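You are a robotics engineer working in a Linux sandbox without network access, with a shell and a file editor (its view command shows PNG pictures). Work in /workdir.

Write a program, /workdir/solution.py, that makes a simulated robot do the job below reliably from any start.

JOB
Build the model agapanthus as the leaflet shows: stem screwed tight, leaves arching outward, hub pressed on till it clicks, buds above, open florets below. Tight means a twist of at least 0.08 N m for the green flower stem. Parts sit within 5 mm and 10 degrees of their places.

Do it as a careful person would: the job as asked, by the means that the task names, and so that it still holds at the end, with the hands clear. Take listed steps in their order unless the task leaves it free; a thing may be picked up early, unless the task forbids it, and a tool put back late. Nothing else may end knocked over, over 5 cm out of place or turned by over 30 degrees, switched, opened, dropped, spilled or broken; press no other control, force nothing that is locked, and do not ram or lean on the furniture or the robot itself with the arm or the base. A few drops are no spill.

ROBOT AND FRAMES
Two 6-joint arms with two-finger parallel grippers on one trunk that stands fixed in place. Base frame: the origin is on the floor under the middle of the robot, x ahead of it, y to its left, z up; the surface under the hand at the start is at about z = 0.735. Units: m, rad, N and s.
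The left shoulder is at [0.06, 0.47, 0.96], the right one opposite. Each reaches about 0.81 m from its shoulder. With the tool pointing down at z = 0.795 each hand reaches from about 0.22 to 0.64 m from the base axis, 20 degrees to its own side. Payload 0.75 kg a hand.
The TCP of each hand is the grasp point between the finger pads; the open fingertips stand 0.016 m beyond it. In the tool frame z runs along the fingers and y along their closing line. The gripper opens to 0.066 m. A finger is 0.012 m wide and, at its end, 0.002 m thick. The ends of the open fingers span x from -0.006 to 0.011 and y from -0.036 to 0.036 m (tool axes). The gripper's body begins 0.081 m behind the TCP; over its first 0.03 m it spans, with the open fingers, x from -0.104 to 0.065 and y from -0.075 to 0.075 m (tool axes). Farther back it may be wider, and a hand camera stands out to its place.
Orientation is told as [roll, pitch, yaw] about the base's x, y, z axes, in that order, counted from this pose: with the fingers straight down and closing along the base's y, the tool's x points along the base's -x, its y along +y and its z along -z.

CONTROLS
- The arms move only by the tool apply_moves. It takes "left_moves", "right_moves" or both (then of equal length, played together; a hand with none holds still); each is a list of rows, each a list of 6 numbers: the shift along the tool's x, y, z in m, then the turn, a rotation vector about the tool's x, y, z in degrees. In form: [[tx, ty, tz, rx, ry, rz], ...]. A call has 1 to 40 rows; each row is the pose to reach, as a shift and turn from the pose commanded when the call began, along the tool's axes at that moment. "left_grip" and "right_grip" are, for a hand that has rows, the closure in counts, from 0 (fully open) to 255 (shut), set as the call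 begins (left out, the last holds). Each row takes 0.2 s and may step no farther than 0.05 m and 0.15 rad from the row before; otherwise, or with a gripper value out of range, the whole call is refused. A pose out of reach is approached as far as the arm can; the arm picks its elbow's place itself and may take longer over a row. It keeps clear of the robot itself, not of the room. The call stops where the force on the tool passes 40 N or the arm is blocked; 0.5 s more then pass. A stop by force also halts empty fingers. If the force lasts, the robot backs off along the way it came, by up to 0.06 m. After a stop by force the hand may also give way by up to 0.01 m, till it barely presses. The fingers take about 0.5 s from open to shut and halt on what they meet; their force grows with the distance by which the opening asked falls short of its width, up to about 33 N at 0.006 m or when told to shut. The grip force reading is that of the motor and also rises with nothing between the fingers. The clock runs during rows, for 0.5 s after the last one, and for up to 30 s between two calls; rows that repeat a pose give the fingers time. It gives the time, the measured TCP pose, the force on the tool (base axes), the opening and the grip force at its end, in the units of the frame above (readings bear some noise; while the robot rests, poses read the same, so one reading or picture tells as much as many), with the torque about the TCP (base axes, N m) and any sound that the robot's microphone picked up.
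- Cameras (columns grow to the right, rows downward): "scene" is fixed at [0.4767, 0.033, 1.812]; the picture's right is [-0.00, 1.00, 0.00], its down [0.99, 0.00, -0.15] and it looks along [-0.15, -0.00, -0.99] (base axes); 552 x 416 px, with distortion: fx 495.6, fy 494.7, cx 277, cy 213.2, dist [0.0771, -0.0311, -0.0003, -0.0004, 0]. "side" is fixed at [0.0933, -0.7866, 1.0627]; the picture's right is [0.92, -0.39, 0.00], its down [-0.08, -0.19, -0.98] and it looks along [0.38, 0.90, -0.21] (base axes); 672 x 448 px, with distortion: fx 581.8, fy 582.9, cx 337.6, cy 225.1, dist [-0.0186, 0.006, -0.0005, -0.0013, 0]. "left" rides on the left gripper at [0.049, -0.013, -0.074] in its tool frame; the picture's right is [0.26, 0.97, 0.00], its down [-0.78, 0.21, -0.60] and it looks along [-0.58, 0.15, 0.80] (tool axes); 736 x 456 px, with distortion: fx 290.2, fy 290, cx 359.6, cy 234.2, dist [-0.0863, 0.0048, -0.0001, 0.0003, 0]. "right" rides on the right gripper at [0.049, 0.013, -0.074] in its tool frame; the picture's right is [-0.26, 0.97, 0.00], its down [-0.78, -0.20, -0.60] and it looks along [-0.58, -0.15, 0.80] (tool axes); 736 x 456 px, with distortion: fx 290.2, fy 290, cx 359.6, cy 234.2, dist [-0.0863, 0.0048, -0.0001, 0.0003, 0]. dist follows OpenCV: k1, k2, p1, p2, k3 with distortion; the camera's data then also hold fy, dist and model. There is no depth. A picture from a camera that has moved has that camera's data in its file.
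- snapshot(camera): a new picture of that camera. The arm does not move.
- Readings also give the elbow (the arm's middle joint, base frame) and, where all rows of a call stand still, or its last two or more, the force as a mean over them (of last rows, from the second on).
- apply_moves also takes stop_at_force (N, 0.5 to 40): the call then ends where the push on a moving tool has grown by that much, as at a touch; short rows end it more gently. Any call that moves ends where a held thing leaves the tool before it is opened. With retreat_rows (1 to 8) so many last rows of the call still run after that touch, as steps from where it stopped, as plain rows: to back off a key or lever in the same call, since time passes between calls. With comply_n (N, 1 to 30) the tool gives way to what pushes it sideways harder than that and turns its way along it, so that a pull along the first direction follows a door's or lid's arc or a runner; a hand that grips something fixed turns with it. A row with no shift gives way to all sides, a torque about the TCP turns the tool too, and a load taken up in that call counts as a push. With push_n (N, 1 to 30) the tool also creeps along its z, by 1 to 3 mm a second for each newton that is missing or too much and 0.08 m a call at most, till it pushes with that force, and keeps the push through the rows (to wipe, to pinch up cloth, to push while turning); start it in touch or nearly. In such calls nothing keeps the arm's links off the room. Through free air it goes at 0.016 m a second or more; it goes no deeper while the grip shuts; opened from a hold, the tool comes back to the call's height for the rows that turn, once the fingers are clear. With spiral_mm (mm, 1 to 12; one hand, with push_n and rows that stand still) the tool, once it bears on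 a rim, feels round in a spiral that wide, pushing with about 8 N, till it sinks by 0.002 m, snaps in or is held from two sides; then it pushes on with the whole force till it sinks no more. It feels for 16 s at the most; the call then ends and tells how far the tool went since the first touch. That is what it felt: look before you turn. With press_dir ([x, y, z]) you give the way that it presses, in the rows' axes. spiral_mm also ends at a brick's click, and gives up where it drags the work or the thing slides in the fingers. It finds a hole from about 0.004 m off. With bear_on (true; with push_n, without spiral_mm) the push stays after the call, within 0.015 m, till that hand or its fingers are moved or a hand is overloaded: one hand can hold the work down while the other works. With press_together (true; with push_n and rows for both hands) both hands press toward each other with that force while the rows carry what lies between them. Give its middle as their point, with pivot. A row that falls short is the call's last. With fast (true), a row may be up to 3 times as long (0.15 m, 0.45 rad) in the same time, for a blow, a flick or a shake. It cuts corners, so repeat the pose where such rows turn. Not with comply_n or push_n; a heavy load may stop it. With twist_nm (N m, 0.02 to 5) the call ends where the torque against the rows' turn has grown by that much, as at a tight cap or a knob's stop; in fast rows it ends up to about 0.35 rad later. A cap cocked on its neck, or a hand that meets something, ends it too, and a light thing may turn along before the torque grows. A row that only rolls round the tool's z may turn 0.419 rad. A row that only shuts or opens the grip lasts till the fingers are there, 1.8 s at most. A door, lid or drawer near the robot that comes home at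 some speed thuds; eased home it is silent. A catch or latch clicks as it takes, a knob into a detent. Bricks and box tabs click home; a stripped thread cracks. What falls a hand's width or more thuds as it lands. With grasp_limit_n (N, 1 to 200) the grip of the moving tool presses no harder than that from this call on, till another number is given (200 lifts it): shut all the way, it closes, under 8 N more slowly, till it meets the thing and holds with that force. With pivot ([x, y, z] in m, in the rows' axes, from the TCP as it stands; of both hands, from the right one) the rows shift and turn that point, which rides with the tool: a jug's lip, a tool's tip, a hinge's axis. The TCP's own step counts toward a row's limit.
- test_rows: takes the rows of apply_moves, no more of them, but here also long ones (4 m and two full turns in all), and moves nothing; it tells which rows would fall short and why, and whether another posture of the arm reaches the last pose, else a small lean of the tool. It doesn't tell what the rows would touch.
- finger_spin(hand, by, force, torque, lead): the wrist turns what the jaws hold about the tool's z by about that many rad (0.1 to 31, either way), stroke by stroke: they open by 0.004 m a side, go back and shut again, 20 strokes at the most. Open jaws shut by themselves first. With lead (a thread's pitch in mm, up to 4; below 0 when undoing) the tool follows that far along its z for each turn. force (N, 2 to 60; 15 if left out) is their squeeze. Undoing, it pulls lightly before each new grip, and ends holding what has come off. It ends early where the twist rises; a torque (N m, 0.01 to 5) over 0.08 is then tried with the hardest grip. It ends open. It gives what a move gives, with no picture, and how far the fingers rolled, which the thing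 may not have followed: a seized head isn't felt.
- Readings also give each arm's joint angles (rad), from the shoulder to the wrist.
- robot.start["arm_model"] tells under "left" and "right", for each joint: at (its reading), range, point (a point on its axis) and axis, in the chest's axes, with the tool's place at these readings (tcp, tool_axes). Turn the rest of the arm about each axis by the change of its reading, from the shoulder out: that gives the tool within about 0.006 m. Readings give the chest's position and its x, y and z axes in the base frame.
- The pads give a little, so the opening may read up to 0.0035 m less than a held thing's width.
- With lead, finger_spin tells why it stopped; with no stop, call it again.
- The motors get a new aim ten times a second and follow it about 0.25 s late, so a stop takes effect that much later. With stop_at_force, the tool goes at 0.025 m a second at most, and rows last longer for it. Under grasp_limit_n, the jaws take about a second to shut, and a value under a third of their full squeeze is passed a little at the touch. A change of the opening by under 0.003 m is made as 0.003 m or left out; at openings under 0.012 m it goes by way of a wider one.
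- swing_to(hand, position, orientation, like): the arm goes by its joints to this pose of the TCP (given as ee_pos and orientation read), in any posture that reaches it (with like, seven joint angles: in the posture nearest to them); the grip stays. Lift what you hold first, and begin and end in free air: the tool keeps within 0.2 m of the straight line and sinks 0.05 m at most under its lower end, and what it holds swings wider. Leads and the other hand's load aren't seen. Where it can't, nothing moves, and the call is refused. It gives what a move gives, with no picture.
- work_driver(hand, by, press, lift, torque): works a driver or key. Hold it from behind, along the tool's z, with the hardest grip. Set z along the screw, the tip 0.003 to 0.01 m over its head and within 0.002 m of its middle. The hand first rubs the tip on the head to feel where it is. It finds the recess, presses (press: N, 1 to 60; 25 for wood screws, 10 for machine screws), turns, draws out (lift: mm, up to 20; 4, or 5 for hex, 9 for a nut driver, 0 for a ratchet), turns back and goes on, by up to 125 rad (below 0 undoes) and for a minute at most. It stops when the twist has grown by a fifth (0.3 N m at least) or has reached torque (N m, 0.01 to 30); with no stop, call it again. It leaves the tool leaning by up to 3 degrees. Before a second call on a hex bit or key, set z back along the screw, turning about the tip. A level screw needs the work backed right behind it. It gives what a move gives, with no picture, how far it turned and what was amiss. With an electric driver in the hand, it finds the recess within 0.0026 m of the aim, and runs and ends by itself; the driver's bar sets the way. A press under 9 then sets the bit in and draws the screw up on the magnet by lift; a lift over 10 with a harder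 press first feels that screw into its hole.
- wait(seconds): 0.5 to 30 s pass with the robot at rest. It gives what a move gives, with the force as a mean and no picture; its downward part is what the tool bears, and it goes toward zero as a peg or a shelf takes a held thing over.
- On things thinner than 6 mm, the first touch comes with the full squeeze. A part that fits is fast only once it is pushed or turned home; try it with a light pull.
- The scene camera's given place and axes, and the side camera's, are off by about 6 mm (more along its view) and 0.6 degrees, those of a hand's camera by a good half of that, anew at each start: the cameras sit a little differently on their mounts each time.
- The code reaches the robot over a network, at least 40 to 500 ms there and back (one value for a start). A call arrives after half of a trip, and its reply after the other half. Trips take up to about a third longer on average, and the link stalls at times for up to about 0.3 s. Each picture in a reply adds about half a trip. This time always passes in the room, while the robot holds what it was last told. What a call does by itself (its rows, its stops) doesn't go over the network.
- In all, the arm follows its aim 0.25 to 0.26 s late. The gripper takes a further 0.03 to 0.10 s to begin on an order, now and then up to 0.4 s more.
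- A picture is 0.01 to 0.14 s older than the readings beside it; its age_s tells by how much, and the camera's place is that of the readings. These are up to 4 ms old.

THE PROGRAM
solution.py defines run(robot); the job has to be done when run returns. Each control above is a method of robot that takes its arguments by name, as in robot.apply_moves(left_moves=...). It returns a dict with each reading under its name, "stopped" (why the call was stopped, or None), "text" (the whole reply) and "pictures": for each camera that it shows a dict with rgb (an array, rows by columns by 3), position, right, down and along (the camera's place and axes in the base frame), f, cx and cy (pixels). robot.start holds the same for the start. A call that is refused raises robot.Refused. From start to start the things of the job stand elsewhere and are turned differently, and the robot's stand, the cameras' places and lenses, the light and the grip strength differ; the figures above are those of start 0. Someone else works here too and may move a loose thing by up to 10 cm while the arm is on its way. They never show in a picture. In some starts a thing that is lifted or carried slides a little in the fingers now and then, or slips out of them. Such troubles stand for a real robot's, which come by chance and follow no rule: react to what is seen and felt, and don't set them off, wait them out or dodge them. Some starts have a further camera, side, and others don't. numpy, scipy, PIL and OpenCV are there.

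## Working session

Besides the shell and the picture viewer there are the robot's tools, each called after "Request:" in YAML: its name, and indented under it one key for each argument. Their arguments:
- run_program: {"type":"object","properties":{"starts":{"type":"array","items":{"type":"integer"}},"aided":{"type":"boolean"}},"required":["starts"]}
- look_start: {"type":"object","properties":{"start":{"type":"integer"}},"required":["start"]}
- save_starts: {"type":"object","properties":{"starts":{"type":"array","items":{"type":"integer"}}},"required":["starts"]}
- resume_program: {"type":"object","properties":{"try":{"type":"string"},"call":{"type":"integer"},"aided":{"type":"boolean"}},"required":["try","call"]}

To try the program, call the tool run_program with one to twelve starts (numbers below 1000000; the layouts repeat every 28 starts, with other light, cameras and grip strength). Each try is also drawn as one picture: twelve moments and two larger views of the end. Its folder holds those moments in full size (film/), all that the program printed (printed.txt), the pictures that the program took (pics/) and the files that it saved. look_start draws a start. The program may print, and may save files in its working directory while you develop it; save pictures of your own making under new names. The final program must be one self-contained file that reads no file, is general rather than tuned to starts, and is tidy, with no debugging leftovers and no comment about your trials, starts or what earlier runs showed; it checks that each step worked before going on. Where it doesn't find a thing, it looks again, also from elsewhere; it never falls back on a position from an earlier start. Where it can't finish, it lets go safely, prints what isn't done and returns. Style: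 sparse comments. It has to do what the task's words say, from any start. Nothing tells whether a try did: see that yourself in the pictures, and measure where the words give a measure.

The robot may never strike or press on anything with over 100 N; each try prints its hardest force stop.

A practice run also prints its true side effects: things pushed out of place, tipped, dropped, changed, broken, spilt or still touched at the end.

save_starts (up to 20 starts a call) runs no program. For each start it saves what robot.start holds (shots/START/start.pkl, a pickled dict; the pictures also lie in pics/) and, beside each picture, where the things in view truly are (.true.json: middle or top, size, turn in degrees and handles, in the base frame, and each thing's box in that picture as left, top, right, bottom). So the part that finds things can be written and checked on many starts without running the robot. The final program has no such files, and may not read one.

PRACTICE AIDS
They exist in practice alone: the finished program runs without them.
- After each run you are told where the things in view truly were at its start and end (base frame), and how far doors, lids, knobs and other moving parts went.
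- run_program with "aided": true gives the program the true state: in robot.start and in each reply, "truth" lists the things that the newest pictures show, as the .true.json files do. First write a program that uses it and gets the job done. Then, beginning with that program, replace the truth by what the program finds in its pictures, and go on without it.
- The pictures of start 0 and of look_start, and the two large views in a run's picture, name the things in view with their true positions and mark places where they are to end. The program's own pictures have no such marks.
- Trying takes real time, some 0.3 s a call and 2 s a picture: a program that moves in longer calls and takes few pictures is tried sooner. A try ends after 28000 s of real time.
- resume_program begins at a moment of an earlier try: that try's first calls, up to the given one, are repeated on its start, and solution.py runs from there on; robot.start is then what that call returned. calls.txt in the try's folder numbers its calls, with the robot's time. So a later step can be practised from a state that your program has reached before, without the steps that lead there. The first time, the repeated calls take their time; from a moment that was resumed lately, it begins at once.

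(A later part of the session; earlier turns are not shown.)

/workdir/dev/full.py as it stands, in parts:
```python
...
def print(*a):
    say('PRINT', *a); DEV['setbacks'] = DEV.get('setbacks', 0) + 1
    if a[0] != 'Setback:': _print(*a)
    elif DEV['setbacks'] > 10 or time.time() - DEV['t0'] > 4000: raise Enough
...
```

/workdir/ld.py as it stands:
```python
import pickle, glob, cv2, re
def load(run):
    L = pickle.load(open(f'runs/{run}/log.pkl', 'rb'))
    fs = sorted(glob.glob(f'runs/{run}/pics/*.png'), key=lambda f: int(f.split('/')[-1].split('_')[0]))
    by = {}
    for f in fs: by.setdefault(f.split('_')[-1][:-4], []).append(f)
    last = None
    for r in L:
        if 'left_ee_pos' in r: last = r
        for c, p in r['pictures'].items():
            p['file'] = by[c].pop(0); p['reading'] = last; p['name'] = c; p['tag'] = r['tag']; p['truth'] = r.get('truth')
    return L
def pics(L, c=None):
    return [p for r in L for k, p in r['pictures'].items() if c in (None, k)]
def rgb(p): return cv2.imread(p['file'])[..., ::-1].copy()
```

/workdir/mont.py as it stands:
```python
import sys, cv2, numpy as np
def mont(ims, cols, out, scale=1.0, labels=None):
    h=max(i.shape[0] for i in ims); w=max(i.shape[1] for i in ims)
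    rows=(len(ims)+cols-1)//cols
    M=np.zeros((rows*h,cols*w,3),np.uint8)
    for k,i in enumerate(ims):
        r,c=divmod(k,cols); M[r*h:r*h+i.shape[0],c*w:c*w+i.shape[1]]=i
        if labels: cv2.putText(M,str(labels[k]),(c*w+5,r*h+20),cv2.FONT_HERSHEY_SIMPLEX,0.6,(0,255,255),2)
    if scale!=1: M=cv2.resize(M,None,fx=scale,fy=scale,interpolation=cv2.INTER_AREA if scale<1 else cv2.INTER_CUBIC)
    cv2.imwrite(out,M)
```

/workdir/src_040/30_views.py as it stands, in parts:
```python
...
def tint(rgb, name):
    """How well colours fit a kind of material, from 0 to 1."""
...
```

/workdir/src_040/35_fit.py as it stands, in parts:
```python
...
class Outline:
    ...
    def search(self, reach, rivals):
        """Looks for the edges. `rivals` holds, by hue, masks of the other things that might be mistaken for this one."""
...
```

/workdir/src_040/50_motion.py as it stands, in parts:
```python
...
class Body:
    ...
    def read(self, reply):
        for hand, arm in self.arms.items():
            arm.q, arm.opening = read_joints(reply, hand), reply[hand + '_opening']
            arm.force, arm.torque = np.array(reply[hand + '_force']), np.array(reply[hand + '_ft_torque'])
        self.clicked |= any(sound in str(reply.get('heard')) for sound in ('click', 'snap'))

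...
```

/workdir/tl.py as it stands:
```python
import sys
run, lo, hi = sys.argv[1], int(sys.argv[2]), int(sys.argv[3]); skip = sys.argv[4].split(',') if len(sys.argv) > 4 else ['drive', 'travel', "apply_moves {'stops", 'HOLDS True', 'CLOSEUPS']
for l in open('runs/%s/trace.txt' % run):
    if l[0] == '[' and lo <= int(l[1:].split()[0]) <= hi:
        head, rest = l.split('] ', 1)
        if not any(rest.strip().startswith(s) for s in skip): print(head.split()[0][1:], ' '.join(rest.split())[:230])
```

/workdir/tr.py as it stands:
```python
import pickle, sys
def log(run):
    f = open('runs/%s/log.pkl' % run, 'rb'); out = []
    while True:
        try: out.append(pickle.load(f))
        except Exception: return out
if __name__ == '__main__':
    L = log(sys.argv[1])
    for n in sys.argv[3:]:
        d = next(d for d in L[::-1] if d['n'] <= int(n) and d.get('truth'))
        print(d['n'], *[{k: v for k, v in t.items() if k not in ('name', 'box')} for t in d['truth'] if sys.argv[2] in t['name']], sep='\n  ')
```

```bash
cd /workdir && cat src/37_find.py; cat pc.py; ls runs/040_start46 runs/040_start46/pics | head -20
```

```text
# ----------------------------------------------------------- finding things

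STANDING = np.array([2e-4, 2e-4, 0.2, 0.01, 0.01, 1e-4])
LOOSE = np.array([0.2, 0.2, 0.2, 0.01, 0.01, 0.005])
CELL = 0.0025
FIELD = np.arange(0.14, 0.86, CELL), np.arange(-0.62, 0.72, CELL)


def backlight(view):
    """How bright it is behind the fingertips of a hand's own picture."""
    around = grid((-0.01, 0.005, 0.02), (-0.03, 0.03), (0.012, 0.025))
    return np.sqrt(view.at(view.rgb.max(2), view.project(carry(view.station.tool, around))) / 255).mean()


def fit_mount(rig, hand, views):
    """Ties a hand's camera to the fingertips that it sees."""
    arm, views = rig.arms[hand], sorted(views, key=backlight)[-5:]
    bodies = [finger(*rings, tone=tone, side=side, opening=views[0].openings[hand])
              for side in (1, -1) for rings, tone in (((TIP, KNUCKLE), 'black'), (FINGER_ROOT, None))]
    fingers = Thing(Kind('fingers', *bodies), np.eye(4), hand)
    for view in views:
        view.robot = []
    if agreement(fit(rig, {fingers: np.repeat([0.005, 0.004], 3)}, views, [], (36, 20, 10, 5, 4, 4))[fingers]) < 0.75:
        return False
    arm.given_mount = inv(fingers.T) @ arm.mount
    arm.set(np.zeros(18))
    at = 18 * HANDS.index(hand) + np.arange(12, 18)
    at_tips = np.c_[skew(arm.mount[:3, 3]), np.eye(3)] / 0.0004
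    rig.certainty[np.ix_(at, at)] += at_tips.T @ at_tips
    return True


def best_views(views, X, count, blockers=()):
    """The views that show the points X best, from different sides."""
    def worth(view):
        seen = view.at(view.free, view.project(X)) * ~hidden(view.T[:3, 3], X, blockers)
        return seen.mean() ** 2 * view.focal[0] / norm(view.T[:3, 3] - X.mean(0))

    worths, chosen = np.array([worth(view) for view in views]), []
    sides = np.array([view.T[:3, 3] for view in views]) - X.mean(0)
    while len(chosen) < count and worths.max() > 15:
        chosen.append(worths.argmax())
        worths *= np.minimum(angle(sides, sides[chosen[-1]]) / 0.4, 1) ** 0.5
    return [views[k] for k in chosen]


def standing(things, but=None):
    """The (mesh, pose) pairs of the things that no hand holds."""
    return [(thing.mesh, thing.T) for thing in things if thing is not but and not thing.holder]


def outposts(thing):
    skin = thing.mesh.skin
    return carry(thing.T, skin[::len(skin) // 40])


def settle(rig, thing, views, known, spread=LOOSE, reaches=(6, 3, 2)):
    """Fits a thing to its best views; returns how well it agrees with them, also without the most telling one."""
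    views = best_views(views, outposts(thing), 4, standing(known, thing))
    if len(views) < 2:
        return 0.0
    lines = sorted(fit(rig, {thing: spread}, views, known, reaches)[thing], key=lambda line: line.tally()[0])
    return min(agreement(lines), agreement(lines[:-1]) + 0.2)


def find_bench(points):
    """The pose of the table with its leaflet, from the landmarks on the leaflet."""
    x, y, z = points[(points[:, 2] > TABLE + 0.03) & (points[:, 2] < TABLE + 0.3) & (np.abs(points[:, 0] - 0.65) < 0.25)].T
    if len(x) < 30:
        return None
    foot = x - (z - TABLE) * np.tan(LEAN)
    slants = foot - np.linspace(-0.3, 0.3, 31)[:, None] * y
    on = np.abs(slants - np.median(slants, 1, keepdims=True)) < 0.005
    on = on[on.sum(1).argmax()]
    line, middle = np.polyfit(y[on], foot[on], 1), np.percentile(y[on], [1, 99]).mean()
    return Thing(BENCH, pose(axis_rot(2, -np.arctan(line[0])), [np.polyval(line, middle), middle, TABLE]))


def overhead(views, tone, height):
    """The mean of the views' maps of a tone, laid on a level plane."""
    X = grid(*FIELD, (height,)).astype(np.float32)
    total, count = 0, 0.3
    for view in views:
        uv = view.project(X).astype(np.float32).reshape(len(FIELD[0]), -1, 2)
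        seen = cv2.remap(view.free, uv, None, cv2.INTER_NEAREST)
        total, count = total + seen * (cv2.remap(view.map(tone), uv, None, cv2.INTER_LINEAR) / 255), count + seen
    return (total / count).astype(np.float32)


def footprint(kind):
    """What the plinth's edges, or a board's wood, look like from above."""
    span = np.arange(-1, 1.001, 1 / np.ceil((kind.mesh.radius + 0.02) / CELL))
    cells = grid(span, span) * (len(span) - 1) / 2 * CELL
    if kind is PLINTH:
        near, far = np.sort(np.abs(cells), 1).T
        lines = 3.0 * ((np.abs(far - 0.032) < CELL) & (near < 0.009)) + (np.abs(far - 0.05) < CELL / 2)
        blank = (lines == 0) & (far < 0.047) & (far > 0.014)
        pattern = lines / lines.sum() - blank / blank.sum()
    else:
        off = cKDTree(kind.mesh.skin[:, :2]).query(cells)[0]
        pattern = 2.5 * (off < 0.004) - 1.5 * (off < 0.02)
    return pattern.reshape(len(span), -1).astype(np.float32)


def find_stand(rig, kind, views, known):
    """Looks for the plinth, the rack or the board."""
    plan = overhead(views, *(('edge', TABLE + 0.0394) if kind is PLINTH else ('wood', TABLE + 0.018)))
    for stand in known:
        if stand.kind in (BOARD, RACK) and kind is not PLINTH:
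            cells = (carry(stand.T, 1.05 * stand.mesh.skin)[:, :2] - [FIELD[0][0], FIELD[1][0]]) / CELL
            cv2.fillConvexPoly(plan, cv2.convexHull(cells[:, ::-1].astype(np.int32)), 0)
    pattern, guesses = footprint(kind), []
    for degrees in range(0, 90 if kind is PLINTH else 180, 4):
        match = cv2.filter2D(plan, -1, ndimage.rotate(pattern, degrees, reshape=False, order=1), borderType=cv2.BORDER_CONSTANT)
        i, j = np.unravel_index(match.argmax(), match.shape)
        guesses.append((match[i, j], pose(axis_rot(2, np.radians(degrees)), [FIELD[0][i], FIELD[1][j], TABLE])))
    T = max(guesses, key=lambda guess: guess[0])[1]
    things = [Thing(kind, T @ spin(k * np.pi / 2)) for k in range(4 if kind is RACK else 1)]
    scores = [settle(rig, thing, views, known, STANDING, (12, 6, 3)) for thing in things]
    return things[np.argmax(scores)] if max(scores) > 0.5 else None


class Colours:
    """What the views show of green and blue, apart from the things that are known."""

    def __init__(self, views, known):
        self.views, self.known, self.open = views, known, {}
        for view in views:
            meshes = [(thing.mesh, thing.seen_in(view)) for thing in known]
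            free = view.free & (1 - view.shade([carry(thing.T, thing.mesh.skins[1]) for thing in known if thing.kind is BENCH]))
            for tone in HUES:
                self.open[view, tone] = free & (1 - cv2.dilate(view.silhouettes(meshes, tone), np.ones((7, 7))))

    def share(self, tone, X, views, blur=0):
        """For each point, how much of the tone the views show there."""
        total, count = 0, 0.6
        for view in views:
            uv = view.project(X)
            seen = view.at(self.open[view, tone], uv)
            image = cv2.dilate(view.map(tone), np.ones((2 * blur + 1,) * 2))
            total, count = total + seen * (view.at(image, uv) / 255), count + seen
        return total / count

    def likeness(self, kind, T, views, blur=0):
        shares = [self.share(tone, carry(T, probes), views, blur) for tone, probes in kind.mesh.probes.items()]
        return np.mean([(share ** 2).mean(-1) for share in shares], 0) ** 0.5

    def seeds(self, tone):
        """Points in the room where unexplained patches of a tone meet."""
        points = [np.zeros((0, 3))]
        for view in self.views:
            _, _, stats, centres = cv2.connectedComponentsWithStats((view.map(tone) > 128) & self.open[view, tone])
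            large = [k for k in 1 + np.argsort(-stats[1:, 4])[:12] if stats[k, 4] > 12]
            for ray in view.rays(centres[large]) if large else ():
                lengths = (TABLE + np.arange(0.004, 0.3, 0.004) - view.T[2, 3]) / ray[2]
                points.append(view.T[:3, 3] + lengths[lengths > 0.05, None] * ray)
        points = np.concatenate(points)
        points = points[np.all([(points[:, k] > FIELD[k][0]) & (points[:, k] < FIELD[k][-1]) for k in (0, 1)], 0)]
        share = self.share(tone, points, self.views, 2) - 0.5 * (points[:, 2] - TABLE)
        while len(points) and share.max() > 0.35:
            seed = points[share.argmax()]
            yield seed
            share[norm(points - seed, axis=1) < 0.022] = 0

    def pose_at(self, kind, seed, rng):
        """The pose around a seed in which a part covers most of its colours."""
        around = seed + grid(*[(-0.015, 0, 0.015)] * 2, (0.003,))
        views = best_views(self.views, around, 5, standing(self.known))
        R = np.r_[Rotation.random(700, rng).as_matrix(), rng.choice(kind.rests, 500)[:, :3, :3], np.tile(np.eye(3), (200, 1, 1))]
        R = axis_rot(2, rng.uniform(0, 2 * np.pi, len(R))) @ R
        anchors = rng.choice(kind.mesh.probes[kind.hue], (2, len(R))).mean(0)
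        T = pose(R, seed - (R @ anchors[..., None])[..., 0])
        T[700::2, 2, 3] -= np.minimum(kind.lowest(T[700::2]) - TABLE, 0.025)
        for size, keep in ((1, 60), (0.8, 30), (0.6, 20), (0.4, 10), (0.25, 6), (0.15, 4), (0, 1)) if views else ():
            height = kind.lowest(T) - TABLE
            odd = 15 * np.maximum(-0.004 - height, 0) + 0.05 * ramp(height, 0.003, 0.015)
            T = T[np.argsort(odd - self.likeness(kind, T, views, int(size > 0.7)))[:keep]]
            change = size * rng.normal(size=(480 // keep, keep, 6)) * np.repeat([0.25, 0.004], 3)
            change[0] = 0
            T = (T @ pose(rot(change[..., :3].reshape(-1, 3)).reshape(-1, keep, 3, 3), change[..., 3:] + kind.centre)
                 @ shift(-kind.centre)).reshape(-1, 4, 4)
        return T[0]


def plausible(thing, known):
    """Whether a thing lies on something, not inside anything, and is no double of a known one."""
    if any(other.kind is thing.kind and not other.holder and norm(other.centre - thing.centre) < 0.02 for other in known):
        return False
    skin = carry(thing.T, thing.mesh.skin)
    gaps = cKDTree(cloud_of(standing(known)), balanced_tree=False).query(skin, distance_upper_bound=0.02)[0]
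    x, y, z = carry(inv(next(other.T for other in known if other.kind is BENCH)), skin).T
    sunk = z < -0.005 - np.maximum(-0.335 - x, np.abs(y) - 0.455).clip(0)
    return gaps.min() < 0.012 and np.mean(gaps < 0.003) < (0.6 if thing.kind is LEAF else 0.4) and not sunk.any()


def find_part(rig, kind, views, known, rng):
    """Looks for a part that is not among the known things, wherever and however it lies."""
    colours = Colours(views, known)
    for seed in itertools.islice(colours.seeds(kind.hue), 5):
        T = colours.pose_at(kind, seed, rng)
        things = [Thing(kind, T)]
        if kind in (BUD, FLORET):
            things.append(Thing(BUD if kind is FLORET else FLORET, T))
        if kind is STEM:
            things.append(Thing(kind, T @ shift(2 * kind.mesh.middle) @ spin(np.pi, 0)))
        if kind is HUB:
            foot = carry(T, kind.centre) - kind.centre
            things += [Thing(kind, shift(foot) @ spin(np.radians(turn))) for turn in (0, 18, 36, 54)]
        scores = []
        for thing in things:
            scores.append(settle(rig, thing, views, known) * plausible(thing, known))
            if scores[-1] > 0.85:
                break
        if max(scores) > 0.6 and things[np.argmax(scores)].kind is kind:
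            return things[np.argmax(scores)]
    return None


def find_at(rig, kind, places, views, known):
    """The parts that stand at some of the given places."""
    colours, found = Colours(views, known), []
    for T in places[colours.likeness(kind, places, views, 1) > 0.3]:
        thing = Thing(kind, T)
        if settle(rig, thing, views, known, [0.05, 0.05, 0.05, 0.002, 0.002, 0.001], (4, 2)) > 0.6 and plausible(thing, known):
            found.append(thing)
    return found
# pc.py RUN:call[,call..][@x,y,r] ... -> raw pictures of snapshot calls
import sys, glob, cv2, numpy as np
from tr import log
from mont import mont
ims, labels = [], []
for a in sys.argv[1:]:
    run, calls = a.split(':'); L = log(run); S = [d['n'] for d in L if d['call'] == 'snapshot']
    P = sorted((f for f in glob.glob('runs/%s/pics/*.png' % run) if '/000_' not in f), key=lambda f: int(f.split('/')[-1].split('_')[0])); F = dict(zip(S[::-1], P[::-1]))
    for n in eval('[%s]' % calls):
        n = max(k for k in F if k <= n); ims.append(cv2.resize(cv2.imread(F[n]), (736, 456))); labels.append('%s %d %s' % (run[9:], n, F[n].split('_')[-1][:-4]))
mont(ims, 2, 'v/a.png', 1 if len(ims) <= 4 else 0.8, labels)
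runs/040_start46:
calls.txt
d
f
film
film.png
log.pkl
pics
printed.txt
solution.py
trace.txt

runs/040_start46/pics:
000_left.json
000_left.png
000_right.json
000_right.png
000_scene.json
000_scene.png
000_side.json
```

```bash
cd /workdir && python pc.py 040_start46:803,807 && python - <<'E'
import cv2, numpy as np
im = cv2.imread('v/a.png')[..., ::-1]
print(im.shape)
g = (255*(im/255.)**0.5).astype(np.uint8)
cv2.imwrite('v/b.png', g[..., ::-1])
E
cat rp.py; ls runs/040_start46/d | head -50; df -h . | tail -1
```

```text
(456, 1472, 3)
from off import *
import json, sys
from tr import log
class Fake:
    class Refused(Exception): pass
    def __init__(s, run): s.run = run; s.L = {d['n']: d for d in log(run)}; s.n = 0; S = [n for n, d in s.L.items() if d['call'] == 'snapshot']; P = sorted((f for f in glob.glob('runs/%s/pics/*.png' % run) if '/000_' not in f), key=lambda f: int(f.split('/')[-1].split('_')[0])); s.files = dict(zip(S[::-1], P[::-1]))
    def pic(s, n, cam):
        base = s.files[n][:-4]; assert base.endswith(cam); p = json.load(open(base + '.json')); p['rgb'] = cv2.imread(base + '.png')[..., ::-1].copy(); return p
    def snapshot(s, camera): s.n += 1; return {'pictures': {camera: s.pic(s.n, camera)}}
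    def look(s, body, last):
        """views of the run of snapshots that ends at call `last`"""
        n = last
        while s.L[n]['call'] == 'snapshot': n -= 1
        body.robot = s; body.read(s.L[n]); cams = []
        for k in range(last, n, -1):
            if s.L[k]['args']['camera'] in cams: break
            cams.insert(0, s.L[k]['args']['camera'])
        s.n = last - len(cams); return body.look(*cams)
def ck(run, n):
    f = max((f for f in glob.glob('runs/%s/d/*.pkl' % run) if 'hunt' not in f and int(f[:-4].split('_')[-1]) <= n), key=lambda f: int(f[:-4].split('_')[-1]))
    return rebuilt(undump(f))
def tagged(run, tag, lo, hi):
    return [n for l in open('runs/%s/trace.txt' % run) if l[0] == '[' and ('] ' + tag) in l and lo <= (n := int(l[1:].split()[0])) <= hi]
def ckb(run, n):
    b = ck(run, n); b.fasteners = {STEM: b.screw, HUB: b.press}; return b
bud10_678.pkl
bud11_771.pkl
bud11_800.pkl
bud11_828.pkl
bud11_858.pkl
bud11_893.pkl
bud6_595.pkl
bud7_1004.pkl
bud7_1033.pkl
bud7_1062.pkl
bud7_1091.pkl
bud7_1107.pkl
bud7_948.pkl
bud7_977.pkl
bud8_725.pkl
bud9_636.pkl
hub5_527.pkl
hunt_1025.pkl
hunt_1054.pkl
hunt_1083.pkl
hunt_54.pkl
hunt_792.pkl
hunt_820.pkl
hunt_83.pkl
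hunt_850.pkl
hunt_879.pkl
hunt_969.pkl
hunt_996.pkl
leaf1_276.pkl
leaf2_379.pkl
leaf3_474.pkl
leaf4_332.pkl
recover_1013.pkl
recover_1042.pkl
recover_1071.pkl
recover_780.pkl
recover_808.pkl
recover_837.pkl
recover_867.pkl
recover_956.pkl
recover_984.pkl
stem0_54.pkl
/dev/vda        252G   19G   63G  23% /
```

View /workdir/v/a.png

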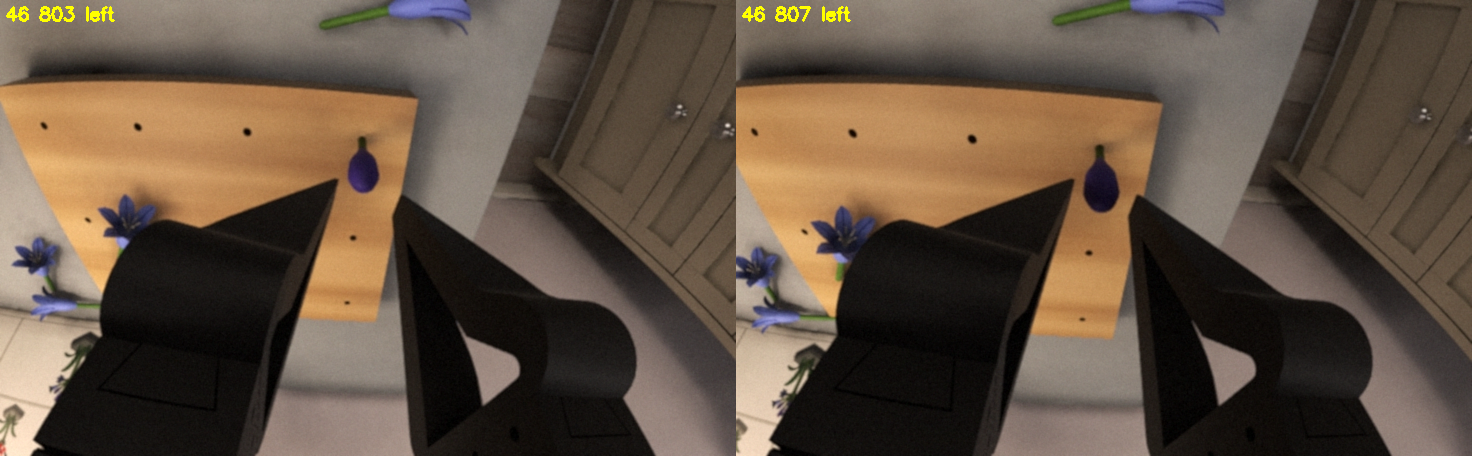

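```bash
cd /workdir && python - <<'E'
from off import *
im = cv2.imread('v/a.png')[..., ::-1]
for y in (190, 180):
    row = im[y, 1078:1096].astype(int)
    for p, t in zip(row, tint(row, 'purple')): print(p, round(float(t), 2), end=' | ')
    print()
    row = im[y, 1108:1124].astype(int)
    for p, t in zip(row, tint(row, 'purple')): print(p, round(float(t), 2), end=' | ')
    print('\n')
E
python - <<'E'
import re, glob, numpy as np
# agreement of bud measurements at take for each run
for r in sorted(glob.glob('/workdir/runs/03[3-9]_*') + glob.glob('/workdir/runs/040_*')):
    try: L = open(r + '/trace.txt').read().split('\n')
    except: continue
    out = {}
    for l in L:
        m = re.search(r'\] measure \[\s*([\d. ]+)\]\s+(\w+)', l)
        if m and ' in ' not in l:
            out.setdefault(m[2], []).append(float(m[1].split()[0]))
    print(r[-11:], ' '.join('%s %.2f/%.2f' % (k, min(v), np.median(v)) for k, v in sorted(out.items())))
E
```

```text
[135  92  56] 0.0 | [134  92  55] 0.0 | [136  92  56] 0.0 | [132  92  58] 0.0 | [115  79  53] 0.0 | [86 58 44] 0.0 | [55 34 33] 0.0 | [31 18 23] 0.0 | [21 12 22] 0.0 | [22 15 29] 0.68 | [21 14 28] 0.82 | [21 11 25] 0.34 | [18 10 25] 0.92 | [20 12 27] 0.85 | [22 15 30] 0.93 | [22 15 30] 0.93 | [21 15 31] 1.0 | [20 13 30] 1.0 | 
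[19 13 32] 1.0 | [21 14 34] 1.0 | [20 11 31] 1.0 | [17  9 28] 1.0 | [21 13 33] 1.0 | [23 16 36] 1.0 | [23 16 33] 1.0 | [20 16 31] 0.87 | [21 14 28] 0.82 | [32 19 27] 0.0 | [61 39 36] 0.0 | [97 68 50] 0.0 | [131  92  63] 0.0 | [144  99  63] 0.0 | [150 103  63] 0.0 | [151 103  62] 0.0 | 

[131  87  55] 0.0 | [130  86  52] 0.0 | [132  90  54] 0.0 | [131  88  55] 0.0 | [131  87  58] 0.0 | [121  82  58] 0.0 | [100  68  55] 0.0 | [69 46 48] 0.0 | [43 25 42] 0.0 | [35 23 44] 0.59 | [32 21 43] 1.0 | [28 19 43] 1.0 | [34 23 46] 1.0 | [33 22 44] 0.97 | [29 19 41] 1.0 | [27 16 38] 1.0 | [27 16 39] 1.0 | [29 20 41] 1.0 | 
[28 19 44] 1.0 | [27 20 44] 1.0 | [28 20 44] 1.0 | [27 20 43] 1.0 | [25 18 42] 1.0 | [30 21 45] 1.0 | [32 21 41] 0.71 | [40 25 39] 0.0 | [65 43 45] 0.0 | [101  72  56] 0.0 | [126  87  59] 0.0 | [140  94  59] 0.0 | [139  92  54] 0.0 | [142  95  56] 0.0 | [145  97  58] 0.0 | [144  95  56] 0.0 | 

/033_start0 bud 0.63/0.80 floret 0.61/0.86 hub 0.17/0.85 leaf 0.93/0.96 plinth 0.80/0.94 stem 0.83/0.95
033_start12 bud 0.57/0.88 floret 0.70/0.89 hub 0.74/0.85 leaf 0.83/0.93 plinth 0.86/0.94 stem 0.92/0.96
033_start14 bud 0.73/0.84 floret 0.00/0.87 hub 0.57/0.87 leaf 0.66/0.94 plinth 0.90/0.95 stem 0.92/0.97
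/033_start2 bud 0.61/0.80 floret 0.81/0.88 hub 0.69/0.85 leaf 0.91/0.95 plinth 0.92/0.95 stem 0.84/0.96
/033_start5 bud 0.64/0.83 floret 0.76/0.84 hub 0.60/0.87 leaf 0.93/0.96 plinth 0.84/0.93 stem 0.83/0.95
/033_start7 bud 0.82/0.88 floret 0.00/0.89 hub 0.57/0.86 leaf 0.92/0.95 plinth 0.86/0.94 stem 0.53/0.96
/033_start8 bud 0.85/0.90 floret 0.78/0.92 hub 0.72/0.89 leaf 0.93/0.94 plinth 0.91/0.96 stem 0.93/0.96
/033_start9 bud 0.83/0.86 floret 0.00/0.88 hub 0.64/0.87 leaf 0.90/0.94 plinth 0.89/0.94 stem 0.72/0.94
/034_start1 bud 0.81/0.86 floret 0.74/0.89 hub 0.27/0.87 leaf 0.92/0.94 plinth 0.87/0.95 stem 0.91/0.96
034_start11 bud 0.13/0.86 floret 0.85/0.92 hub 0.76/0.86 leaf 0.87/0.93 plinth 0.88/0.92 stem 0.91/0.95
034_start15 bud 0.64/0.82 floret 0.84/0.92 hub 0.46/0.89 leaf 0.80/0.95 plinth 0.38/0.94 stem 0.92/0.94
034_start16 bud 0.76/0.81 floret 0.79/0.89 hub 0.76/0.90 leaf 0.95/0.96 plinth 0.90/0.95 stem 0.91/0.96
/034_start2 bud 0.48/0.80 floret 0.77/0.89 hub 0.73/0.88 leaf 0.90/0.95 plinth 0.93/0.95 stem 0.88/0.96
/034_start3 bud 0.86/0.89 floret 0.79/0.92 hub 0.74/0.90 leaf 0.88/0.94 plinth 0.80/0.92 stem 0.92/0.95
/034_start4 bud 0.75/0.86 floret 0.81/0.86 hub 0.32/0.84 leaf 0.92/0.94 plinth 0.91/0.95 stem 0.92/0.96
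/034_start6 bud 0.84/0.88 floret 0.33/0.89 hub 0.74/0.90 leaf 0.20/0.93 plinth 0.15/0.94 stem 0.89/0.96
035_start17 bud 0.66/0.84 floret 0.00/0.85 hub 0.73/0.86 leaf 0.90/0.94 plinth 0.04/0.94 stem 0.89/0.95
035_start18 bud 0.82/0.88 floret 0.76/0.92 hub 0.59/0.81 leaf 0.10/0.89 plinth 0.35/0.92 stem 0.90/0.95
035_start19 bud 0.79/0.86 floret 0.75/0.89 hub 0.43/0.90 leaf 0.92/0.94 plinth 0.53/0.94 stem 0.90/0.95
035_start20 bud 0.82/0.90 floret 0.79/0.91 hub 0.59/0.85 leaf 0.94/0.95 plinth 0.87/0.95 stem 0.90/0.97
035_start21 bud 0.47/0.62 floret 0.74/0.90 hub 0.48/0.87 leaf 0.92/0.95 plinth 0.21/0.96 stem 0.92/0.97
035_start22 bud 0.78/0.87 floret 0.83/0.91 hub 0.49/0.89 leaf 0.92/0.95 plinth 0.90/0.95 stem 0.89/0.97
035_start23 bud 0.80/0.90 floret 0.83/0.89 hub 0.74/0.89 leaf 0.88/0.94 plinth 0.51/0.93 stem 0.93/0.96
035_start24 bud 0.69/0.79 floret 0.67/0.88 hub 0.45/0.89 leaf 0.88/0.95 plinth 0.91/0.95 stem 0.92/0.96
036_start25 bud 0.73/0.88 floret 0.81/0.91 hub 0.52/0.88 leaf 0.91/0.95 plinth 0.94/0.96 stem 0.90/0.96
036_start26 bud 0.82/0.89 floret 0.52/0.90 hub 0.62/0.88 leaf 0.90/0.94 plinth 0.90/0.95 stem 0.83/0.95
036_start27 bud 0.60/0.83 floret 0.76/0.89 hub 0.62/0.89 leaf 0.00/0.91 plinth 0.93/0.96 stem 0.70/0.96
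036_start30 bud 0.79/0.84 floret 0.00/0.88 hub 0.61/0.89 leaf 0.91/0.95 plinth 0.92/0.96 stem 0.79/0.97
036_start38 bud 0.60/0.88 floret 0.12/0.86 hub 0.65/0.87 leaf 0.92/0.96 plinth 0.82/0.91 stem 0.91/0.95
036_start39 bud 0.78/0.87 floret 0.66/0.89 hub 0.56/0.86 leaf 0.89/0.93 plinth 0.80/0.91 stem 0.90/0.93
036_start41 floret 0.85/0.91 leaf 0.78/0.90 plinth 0.34/0.96 stem 0.91/0.97
036_start42 
039_start28 bud 0.76/0.82 floret 0.70/0.90 hub 0.01/0.83 leaf 0.94/0.96 plinth 0.82/0.93 stem 0.92/0.96
039_start29 bud 0.73/0.81 floret 0.72/0.88 hub 0.64/0.89 leaf 0.91/0.94 plinth 0.90/0.95 stem 0.91/0.96
039_start31 bud 0.80/0.87 floret 0.81/0.93 hub 0.74/0.83 leaf 0.82/0.93 plinth 0.71/0.91 stem 0.90/0.96
039_start32 bud 0.69/0.80 floret 0.71/0.87 hub 0.71/0.85 leaf 0.93/0.94 plinth 0.91/0.96 stem 0.88/0.95
039_start33 bud 0.54/0.70 floret 0.71/0.86 hub 0.40/0.85 leaf 0.93/0.94 plinth 0.85/0.93 stem 0.84/0.94
039_start41 bud 0.80/0.85 floret 0.79/0.89 hub 0.81/0.90 leaf 0.86/0.92 plinth 0.50/0.96 stem 0.88/0.97
039_start42 bud 0.84/0.89 floret 0.64/0.90 hub 0.68/0.88 leaf 0.81/0.93 plinth 0.90/0.94 stem 0.92/0.95
039_start55 bud 0.77/0.88 floret 0.78/0.91 hub 0.71/0.85 leaf 0.67/0.93 plinth 0.89/0.94 stem 0.67/0.95
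040_start34 bud 0.82/0.88 floret 0.74/0.88 hub 0.73/0.89 leaf 0.83/0.92 plinth 0.07/0.95 stem 0.78/0.95
040_start35 bud 0.78/0.86 floret 0.75/0.89 hub 0.51/0.84 leaf 0.92/0.95 plinth 0.89/0.95 stem 0.80/0.96
040_start36 bud 0.77/0.89 floret 0.76/0.90 hub 0.70/0.87 leaf 0.92/0.95 plinth 0.87/0.94 stem 0.91/0.96
040_start37 bud 0.74/0.85 floret 0.73/0.88 hub 0.04/0.86 leaf 0.91/0.93 plinth 0.88/0.95 stem 0.92/0.96
040_start40 bud 0.63/0.86 floret 0.83/0.86 hub 0.62/0.89 leaf 0.83/0.94 plinth 0.93/0.95 stem 0.91/0.96
040_start42 bud 0.82/0.86 floret 0.78/0.91 hub 0.66/0.83 leaf 0.82/0.91 plinth 0.90/0.95 stem 0.93/0.96
040_start43 bud 0.83/0.90 floret 0.74/0.90 hub 0.71/0.84 leaf 0.91/0.94 plinth 0.90/0.96 stem 0.91/0.95
040_start44 bud 0.79/0.86 floret 0.83/0.91 hub 0.67/0.89 leaf 0.94/0.96 plinth 0.92/0.95 stem 0.90/0.95
040_start45 bud 0.82/0.86 floret 0.00/0.90 hub 0.54/0.89 leaf 0.92/0.94 plinth 0.89/0.96 stem 0.92/0.97
040_start46 bud 0.28/0.46 floret 0.69/0.70 hub 0.85/0.88 leaf 0.85/0.91 plinth 0.38/0.94 stem 0.90/0.96
040_start47 floret 0.73/0.86 hub 0.86/0.87 leaf 0.21/0.64 plinth 0.03/0.93 stem 0.70/0.96
040_start48 bud 0.60/0.80 floret 0.76/0.87 hub 0.56/0.85 leaf 0.91/0.96 plinth 0.93/0.96 stem 0.93/0.97
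```

```bash
cd /workdir; cat src/45_grips.py src/58_planner.py
```

```text
# ------------------------------------------------------------------- grips

Grip = namedtuple('Grip', 'tool width opening force dislike inserts')
BACKS = np.array([0.036, 0.016, 0])
APPROACH = shift(-np.outer(BACKS, EZ))
HOVER = 0.016
GENTLY = 4
ACROSS = [sign * lean for sign in (1, -1) for lean in range(45, 136, 15)]


def pinches(at, width, leans, turns=(0,), dislike=0.0, play=10, force=200, within=np.eye(4), inserts=True):
    """Grips on a point of a part (mm), with the fingers leaning from its axis and turned about it (degrees).

    A positive lean puts the hand's camera on the side of the part's foot.
    """
    point = within @ shift(np.array(at) / 1000)
    return [Grip(point @ spin(np.radians(turn)) @ spin(np.radians(lean), 1) @ spin(np.pi, 0) @ shift(-PAD),
                 width / 1000, (width + play) / 1000, force, dislike, inserts) for lean in leans for turn in turns]


def fingertips(at, width, dislike, turns=(0,), back=2.5, within=np.eye(4), inserts=False):
    """Shallow grips, for a part that lies close to the table."""
    return [grip._replace(tool=grip.tool @ shift(-back / 1000 * EZ)) for lean in ACROSS
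            for grip in pinches(at, width, (lean,), turns, dislike + abs(abs(lean) - 90) / 60, 5, 15, within, inserts and 45 < lean < 110)]


def clear_of_part(kind, grips):
    part = Room([kind.mesh.skin], -1)
    return [grip for grip in grips if part.clearance(grip.tool @ APPROACH, hand_balls(grip.opening)).min() > -0.0003]


def on_blade(outward, height, slope):
    return shift(np.array([outward, 0, height]) / 1000) @ spin(np.radians(slope), 1)


GRIPS = {
    STEM: (pinches((0, 0, 120), 13.2, (0,)) + pinches((0, 0, 110), 13.2, (30, 50, 70, 90), dislike=0.3)
           + pinches((0, 0, 60), 13.2, (50, 70, 90), dislike=0.3)
           + pinches((0, 0, 55), 13.2, (-125, -90, -55, 110, 130), dislike=0.5, inserts=False)),
    LEAF: (pinches((0, 0, 32), 2.8, (55, 65, 80, 95), (90, 270))
           + pinches((2, 0, 46), 18.7, (20, 35, 50, 65), (0,), 0.3, force=GENTLY)
           + pinches((5.7, 0, 59), 20, (0, 15, 30, 45), (0, 180), 0.6, force=GENTLY)
           + pinches((17, 0, 76.6), 20, (0, 15, 30), (0, 180), 1.2, force=GENTLY)
           + pinches((0, 0, 0), 2.4, (55, 75, 95), (90, 270), 0.8, within=on_blade(11.3, 67.9, 33))
           + pinches((0, 0, 0), 2.2, (-90, 60, 90, 120), (90, 270), 0.5, within=on_blade(25.5, 82.5, 56), inserts=False)
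           + pinches((0, 0, 28), 2.8, (-120, -90, -60, 120), (90, 270), 0.5, inserts=False)),
    HUB: ([grip for tube in FLORET_TUBES for grip in pinches((0, 0, 24), 9.2, (-25, -10, 10, 30, 50), play=8, within=tube)]
          + pinches((0, 0, 6), 14.6, (110, 140, 180), range(0, 360, 36), 0.5, inserts=False)),
    BUD: (pinches((0, 0, 32), 4.4, (45, 55, 65, 80, 95)) + pinches((0, 0, 63), 13.7, (0, 25, 50, 75), dislike=0.8, force=15)
          + pinches((0, 0, 63), 13.7, (-120, -90, -60, 100, 125), dislike=0.8, force=15, inserts=False)),
    FLORET: (pinches((0, 0, 30), 4.5, (55, 65, 80, 95, 110), dislike=0.2, play=9)
             + pinches((0, 0, 51), 12.2, (80, 95, 110), dislike=0.6, force=15, play=9)
             + pinches((0, 0, 51), 12.2, (-130, -105, -80, 130), dislike=0.6, force=15, play=9, inserts=False)
             + pinches((0, 0, 30), 4.5, (-130, -95, -60, 130), dislike=0.6, play=9, inserts=False)
             + pinches((0, 0, 10), 4.5, (90, 135), dislike=1.0, play=9, inserts=False)),
}
PICKING_GRIPS = {
    STEM: fingertips((0, 0, 28), 13.2, 1.5) + fingertips((0, 0, 6.7), 24.8, 2),
    LEAF: (fingertips((0, 0, 30), 2.8, 1.5, (90, 270), 6) + fingertips((0, 0, 0), 2.2, 1.5, (90, 270), 6, on_blade(25.5, 82.5, 56))
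           + [grip for at, width in (((0, 0, 22), 15.2), ((2, 0, 46), 18.7), ((11.3, 0, 67.9), 20), ((34, 0, 88.3), 18.1))
              for grip in pinches(at, width, range(-165, 180, 30), (0, 180), 1.5, play=8, force=GENTLY, inserts=False)]),
    BUD: fingertips((0, 0, 63), 13.7, 1.2) + fingertips((0, 0, 35), 4.4, 1.5, inserts=True),
    FLORET: (fingertips((0, 0, 53), 12.4, 1.2, inserts=True) + fingertips((0, 0, 35), 4.5, 1.5, inserts=True)
             + fingertips((0, 0, 15), 4.5, 2)),
}
PICKING_GRIPS = {kind: clear_of_part(kind, grips) for kind, grips in PICKING_GRIPS.items()}
STUD = pinches((0, 0, 48), 5.9, (0, 15, 30, 45), range(0, 360, 15))
SHAFT = GRIPS[STEM][:1]
COLLAR = pinches((0, 0, 9), 24.8, (45, 55, 65), force=24)
CROWN = [grip for lean in (0, 10, 20) for grip in pinches((0, 0, 60), 0, (lean,), range(0, 360, 30), lean / 20, play=0)]


def effort(calibration, poses):
    """The joint angles for short runs of tool poses, and how awkward each run is."""
    q, stretch = calibration.joints(poses)
    ease = comfort(q, stretch).min(-1)
    usable = (ease > 0) & (np.ptp(q, axis=-2).max(-1) < 0.9)
    return q, np.where(usable, (1 - ease) ** 2 + 0.1 * np.abs(q[..., 0, 3::2]).sum(-1), np.inf)


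def tightness(gaps):
    return np.where(gaps > 0, 3 * ramp(gaps, 0.009, 0) ** 2, np.inf)


def turned(T, kind):
    """All poses that look the same as the poses T."""
    turns = spin(np.radians(np.arange(0, 360, 10 if kind.round else 360)))
    return (np.reshape(T, (-1, 1, 4, 4)) @ turns).reshape(-1, 4, 4)


class Visit:
    """The best way for a hand to come up to a part in one of some poses, and to shift it from there along `ways`."""

    def __init__(self, arm, room, grip, parts, ways):
        at = (parts @ grip.tool)[:, None]
        q, costs = effort(arm.calibration, np.concatenate([at @ APPROACH, shift(ways) @ at], 1))
        balls, checked = hand_balls(grip.opening, grip.width), np.isinf(costs)
        while not checked[costs.argmin()]:
            some = [n for n in np.argsort(costs) if not checked[n]][:4]
            gaps = room.clearance(at[some, 0], balls)
            if (gaps > 0).any():
                gaps[gaps > 0] = room.arm_clearance(arm.calibration, q[some][gaps > 0], balls).min(-1)
            costs[some] += tightness(gaps)
            checked[some] = True
        self.arm, self.pattern, self.choice = arm, grip, costs.argmin()
        self.cost, self.postures = costs.min(), q[self.choice]
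        self.grip = grip._replace(tool=inv(parts[0]) @ at[self.choice, 0])


# ---------------------------------------------------------------- planning

Meeting = namedtuple('Meeting', 'giver posture grip')
HANDOVER, DEAREST = 2.0, 16.0


def key_of(grip):
    return grip.tool.tobytes(), grip.opening


def at_home(thing):
    return thing.kind in HOMES and thing.T[2, 2] > 0.98


def way_out(thing):
    return thing.T[:3, 2] if thing.T[2, 3] > TABLE + 0.15 else EZ


class Planner:
    """Works out by which hands and grips a part can get to its seat."""

    def __init__(self, place):
        self.place, self.arms = place, place.arms
        spots = carry(place.one(BENCH).T, place.rng.uniform([-0.27, -0.36, 0.07], [-0.07, 0.3, 0.42], (30000, 3)))
        tools = pose(Rotation.random(len(spots), place.rng).as_matrix(), spots)
        self.in_the_air, self.pairings = {}, {}
        for arm in self.arms.values():
            q, costs = effort(arm.calibration, tools[:, None] @ APPROACH[::2])
            good = (costs < 0.7) & (norm(spots - shoulder(OTHER[arm.hand]), axis=1) < 0.78)
            self.in_the_air[arm] = tools[good], q[good], costs[good] + 3 * (spots[good, 2] - TABLE)

    def takings(self, thing, grips=None, ways=(), along=(), more=()):
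        """The visits by which a free hand gets hold of a thing, best first. Unless grips are given, it is to be lifted."""
        room = self.place.room(without=[thing, *along], more=more)
        if grips is None:
            grips = GRIPS[thing.kind] + ([] if at_home(thing) else PICKING_GRIPS.get(thing.kind, []))
            ways = np.outer((0.02, 0.04), way_out(thing))
        visits = [Visit(arm, room, grip, turned(thing.T, thing.kind), np.reshape(ways, (-1, 3)))
                  for arm in self.arms.values() if not arm.load for grip in grips]
        return sorted((visit for visit in visits if np.isfinite(visit.cost)), key=lambda visit: visit.cost + visit.grip.dislike)

    def taking(self, thing, grips=None, ways=()):
        for visit in self.takings(thing, grips, ways):
            return visit
        raise Blocked('no hand gets at the %s' % thing.kind.name)

    def partners(self, kind, held):
        """The grips that leave room for a hand that holds a part, each with its tool poses and how tight these are."""
        if key_of(held) not in self.pairings:
            hand = Room([cloud_of(hand_meshes(T, held.opening)) for T in APPROACH] + [cloud_of(hand_meshes(np.eye(4), held.width))], -1)
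            self.pairings[key_of(held)] = partners = []
            for grip in GRIPS[kind]:
                tools = turned(np.eye(4), kind)[::2] @ grip.tool
                gaps = hand.clearance(inv(held.tool) @ tools[:, None] @ APPROACH, hand_balls(grip.opening)).min(1) - 0.003
                if gaps.max() > 0:
                    partners.append((grip, tools[gaps > 0], tightness(gaps[gaps > 0])))
        return self.pairings[key_of(held)]

    def meeting(self, giver, room, kind, held, grip, tools, crowding):
        """Where the other hand can take over what the giver holds, or None."""
        taker, balls = giver.other, hand_balls(grip.opening)
        offered, postures, costs = self.in_the_air[giver]
        some = np.nonzero(room.tree.query(offered[:, :3, 3], distance_upper_bound=0.07)[0] > 0.06)[0][:8000 // len(tools)]
        runs, totals = effort(taker.calibration, (offered[some, None] @ inv(held.tool) @ tools)[:, :, None] @ APPROACH[::2])
        totals += costs[some, None] + crowding
        loaded = np.r_[hand_balls(held.opening), load_balls(kind, inv(held.tool))]
        for i, j in zip(*np.unravel_index(np.argsort(totals, None)[:min(80, np.isfinite(totals).sum())], totals.shape)):
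            posture = postures[some[i]]
            if (room.arm_clearance(giver.calibration, posture, loaded).min() > 0.015
                    and room.arm_clearance(taker.calibration, runs[i, j], balls).min() > 0.015
                    and Room([cloud_of(giver.meshes(q)[3:]) for q in posture]).arm_clearance(taker.calibration, runs[i, j], balls).min() > 0.015):
                return Meeting(giver, posture[-1], grip._replace(tool=tools[j]))
        return None

    def plan(self, things, seat):
        """Finds the cheapest chain of holds by which one of the things gets to a seat.

        Returns that thing and the chain's first step, a Visit or a Meeting; or else two Nones.
        """
        room = self.place.room(without=things if len(things) == 1 else ())
        ways = np.outer((seat.depth / 2, seat.depth + HOVER), seat.T[:3, 2])
        placings, reached, queue, numbers = {}, set(), [], itertools.count()

        def placing(arm, grip):
            if (arm, key_of(grip)) not in placings:
                placings[arm, key_of(grip)] = Visit(arm, room, grip, seat.poses, ways)
            return placings[arm, key_of(grip)]

        def offer(cost, arm, grip, *rest):
            to_come = min(placing(arm, grip).cost if grip.inserts else np.inf, HANDOVER + easiest)
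            heapq.heappush(queue, (cost + to_come, next(numbers), cost, arm, grip, *rest))

        easiest = min(placing(arm, grip).cost + grip.dislike for arm in self.arms.values() for grip in GRIPS[seat.kind] if grip.inserts)
        for thing in things:
            if thing.holder:
                offer(0, self.arms[thing.holder], self.arms[thing.holder].hold._replace(tool=inv(thing.T)), thing, None, None)
            for visit in () if thing.holder else self.takings(thing):
                offer(visit.cost + visit.grip.dislike, visit.arm, visit.pattern, thing, visit, None)
        best = DEAREST, None, None
        while queue and queue[0][0] < best[0]:
            cost, arm, grip, thing, first, passing = heapq.heappop(queue)[2:]
            if (arm, key_of(grip)) in reached:
                continue
            meeting = passing and self.meeting(arm.other, room, seat.kind, *passing)
            if meeting or not passing:
                reached.add((arm, key_of(grip)))
                if grip.inserts and cost + placing(arm, grip).cost < best[0]:
                    best = cost + placing(arm, grip).cost, thing, first or meeting or placing(arm, grip)
                for partner, tools, crowding in self.partners(seat.kind, grip) if cost + HANDOVER + easiest < best[0] else ():
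                    offer(cost + HANDOVER + partner.dislike + crowding.min(), arm.other, partner,
                          thing, first or meeting, (grip, partner, tools, crowding))
        return best[1:]
```

```bash
cd /workdir && python tl.py 040_start47 54 200 drive,travel,CLOSEUPS,HOLDS | cut -c1-200 | head -90
```

```text
55 POINT stem0_55
55 TAKE floret [564.9 -83.1 736. ] z[-0.11 0.97 0.2 ] yaw -174 right 27 1.8
57 measure [0.73] floret [565.6 -83.4 736.1] z[-0.12 0.97 0.21] yaw -173
60 measure [0.86] floret [565.4 -83.7 736.9] z[-0.12 0.97 0.21] yaw -174
64 measure [0.88] floret [565.6 -83.6 736.6] z[-0.12 0.97 0.21] yaw -173
69 grip right 0.0113
71 measure [0.83] floret [-46.9 -1. -4.2] z[0.92 0.02 0.39] yaw -81 in right
71 PUTDOWN right
75 FORGET floret [ 509.4 -419.5 754.2] z[-0.55 -0.84 0.01] yaw -33
85 confirm True 0.96 leaf rack [ 447.8 -317.5 734.9] z[0. 0. 1.] yaw 0
85 confirm True 0.96 leaf [ 422.5 -317.3 739.7] z[0. 0. 1.] yaw -90
85 confirm True 0.97 leaf [ 472.3 -317.7 739.2] z[0.01 0.01 1. ] yaw -90
85 confirm True 0.95 leaf [ 522.5 -317.5 739.1] z[0. 0.01 1. ] yaw -90
85 confirm True 0.81 floret [ 513.3 -418.3 736.8] z[-0.59 -0.78 0.21] yaw -37
85 ADD floret [ 513.3 -418.3 736.8] z[-0.59 -0.78 0.21] yaw -37
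85 TAKE hub [ 529.8 -131.7 734.1] z[ 0. -0. 1.] yaw -78 right 15 0.8
87 measure [0.86] hub [ 530.4 -131.4 734.2] z[-0. 0. 1.] yaw -79
90 measure [0.87] hub [ 530.6 -131.6 733.8] z[-0. 0. 1.] yaw -79
92 measure [0.89] hub [ 530.6 -131.5 733.9] z[0. 0. 1.] yaw -79
94 grip right 0.0085
96 measure [0.76] hub [ 9.1 -0.5 51.7] z[-0.59 0.01 -0.81] yaw -137 in right
96 PUTDOWN right
100 FORGET hub [ 360.9 -437.1 743.6] z[-0.58 -0.68 0.44] yaw 142
110 confirm True 0.95 leaf [ 372.8 -317.3 739.5] z[-0. 0. 1.] yaw -90
110 confirm True 0.78 floret [ 514.5 -418.6 734.3] z[-0.59 -0.79 0.19] yaw -37
110 confirm True 0.77 hub [ 363. -437.1 741.2] z[-0.53 -0.76 0.38] yaw 144
110 ADD hub [ 363. -437.1 741.2] z[-0.53 -0.76 0.38] yaw 144
113 measure [0.21] plinth [445.9 -21.1 734.9] z[-0. -0. 1.] yaw 84
113 measure [0.26] plinth [446.4 -15.5 735. ] z[-0. 0. 1.] yaw 84
114 PRINT Setback: the plinth is not where it should be
114 POINT recover_114
125 confirm False 0.26 plinth [444. -19.5 734.9] z[-0. 0. 1.] yaw 84
125 FORGET plinth [444. -19.5 734.9] z[-0. 0. 1.] yaw 84
125 confirm False 0.25 plinth [444. -19.5 734.9] z[-0. 0. 1.] yaw 84
125 ADD plinth [452.3 42.2 735. ] z[-0. -0. 1.] yaw 84
133 measure [0.93] plinth [452.3 41.9 735. ] z[ 0. -0. 1.] yaw 84
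133 POINT stem0_133
136 measure [0.97] plinth [452.6 41.7 734.9] z[0. 0. 1.] yaw 84
138 measure [0.98] plinth [452.6 41.7 734.9] z[-0. 0. 1.] yaw 84
141 grip left 0.0052
159 apply_moves {'stopped': 'stopped in row 4 (left hand): the arm was blocked (hand on the other arm); the commanded pose is now the measured one', 'stops so far': 1, 'stopped in row 4 (left hand)': 
159 PRINT Setback: the left arm stopped: stopped in row 4 (left hand): the arm was blocked (hand on the other arm); the commanded pose is now the measured one
159 POINT recover_159
160 wait {'stops so far': 1}
161 apply_moves {'stops so far': 1}
162 apply_moves {'stops so far': 1}
162 POINT stem0_162
163 apply_moves {'stops so far': 1}
164 swing_to {'stops so far': 1}
165 apply_moves {'stops so far': 1}
166 measure [0.03] plinth [451.9 40.1 735. ] z[-0. 0. 1.] yaw 84
166 measure [0.1] plinth [459.6 52.3 734. ] z[-0. 0. 1.] yaw 85
167 apply_moves {'stops so far': 1}
167 PRINT Setback: the plinth is not where it should be
167 POINT recover_167
168 wait {'stops so far': 1}
169 apply_moves {'stops so far': 1}
170 apply_moves {'stops so far': 1}
173 apply_moves {'stops so far': 1}
174 apply_moves {'stops so far': 1}
176 apply_moves {'stops so far': 1}
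178 apply_moves {'stops so far': 1}
179 confirm True 0.83 bud [377.2 152.2 738.7] z[0. 0. 1.] yaw -0
179 confirm False 0.14 plinth [452.6 41.7 734.9] z[-0. 0. 1.] yaw 84
179 FORGET plinth [452.6 41.7 734.9] z[-0. 0. 1.] yaw 84
179 confirm False 0.16 plinth [452.6 41.7 734.9] z[-0. 0. 1.] yaw 84
179 ADD plinth [409.6 -22.9 735. ] z[-0. 0. 1.] yaw 84
180 apply_moves {'stops so far': 1}
182 apply_moves {'stops so far': 1}
184 apply_moves {'stops so far': 1}
186 apply_moves {'stops so far': 1}
187 measure [0.9] plinth [409.6 -22.6 735. ] z[-0. 0. 1.] yaw 84
187 POINT stem0_187
188 apply_moves {'stops so far': 1}
189 apply_moves {'stops so far': 1}
190 measure [0.95] plinth [410.1 -21.8 735.2] z[ 0. -0. 1.] yaw 84
191 apply_moves {'stops so far': 1}
192 apply_moves {'stops so far': 1}
193 apply_moves {'stops so far': 1}
194 apply_moves {'stops so far': 1}
195 measure [0.97] plinth [409.6 -22. 735.3] z[ 0. -0. 1.] yaw 83
196 apply_moves {'stops so far': 1}
197 apply_moves {'stops so far': 1}
198 apply_moves {'stops so far': 1}
199 apply_moves {'stops so far': 1}
200 apply_moves {'stops so far': 1}
200 grip right 0.0053
```

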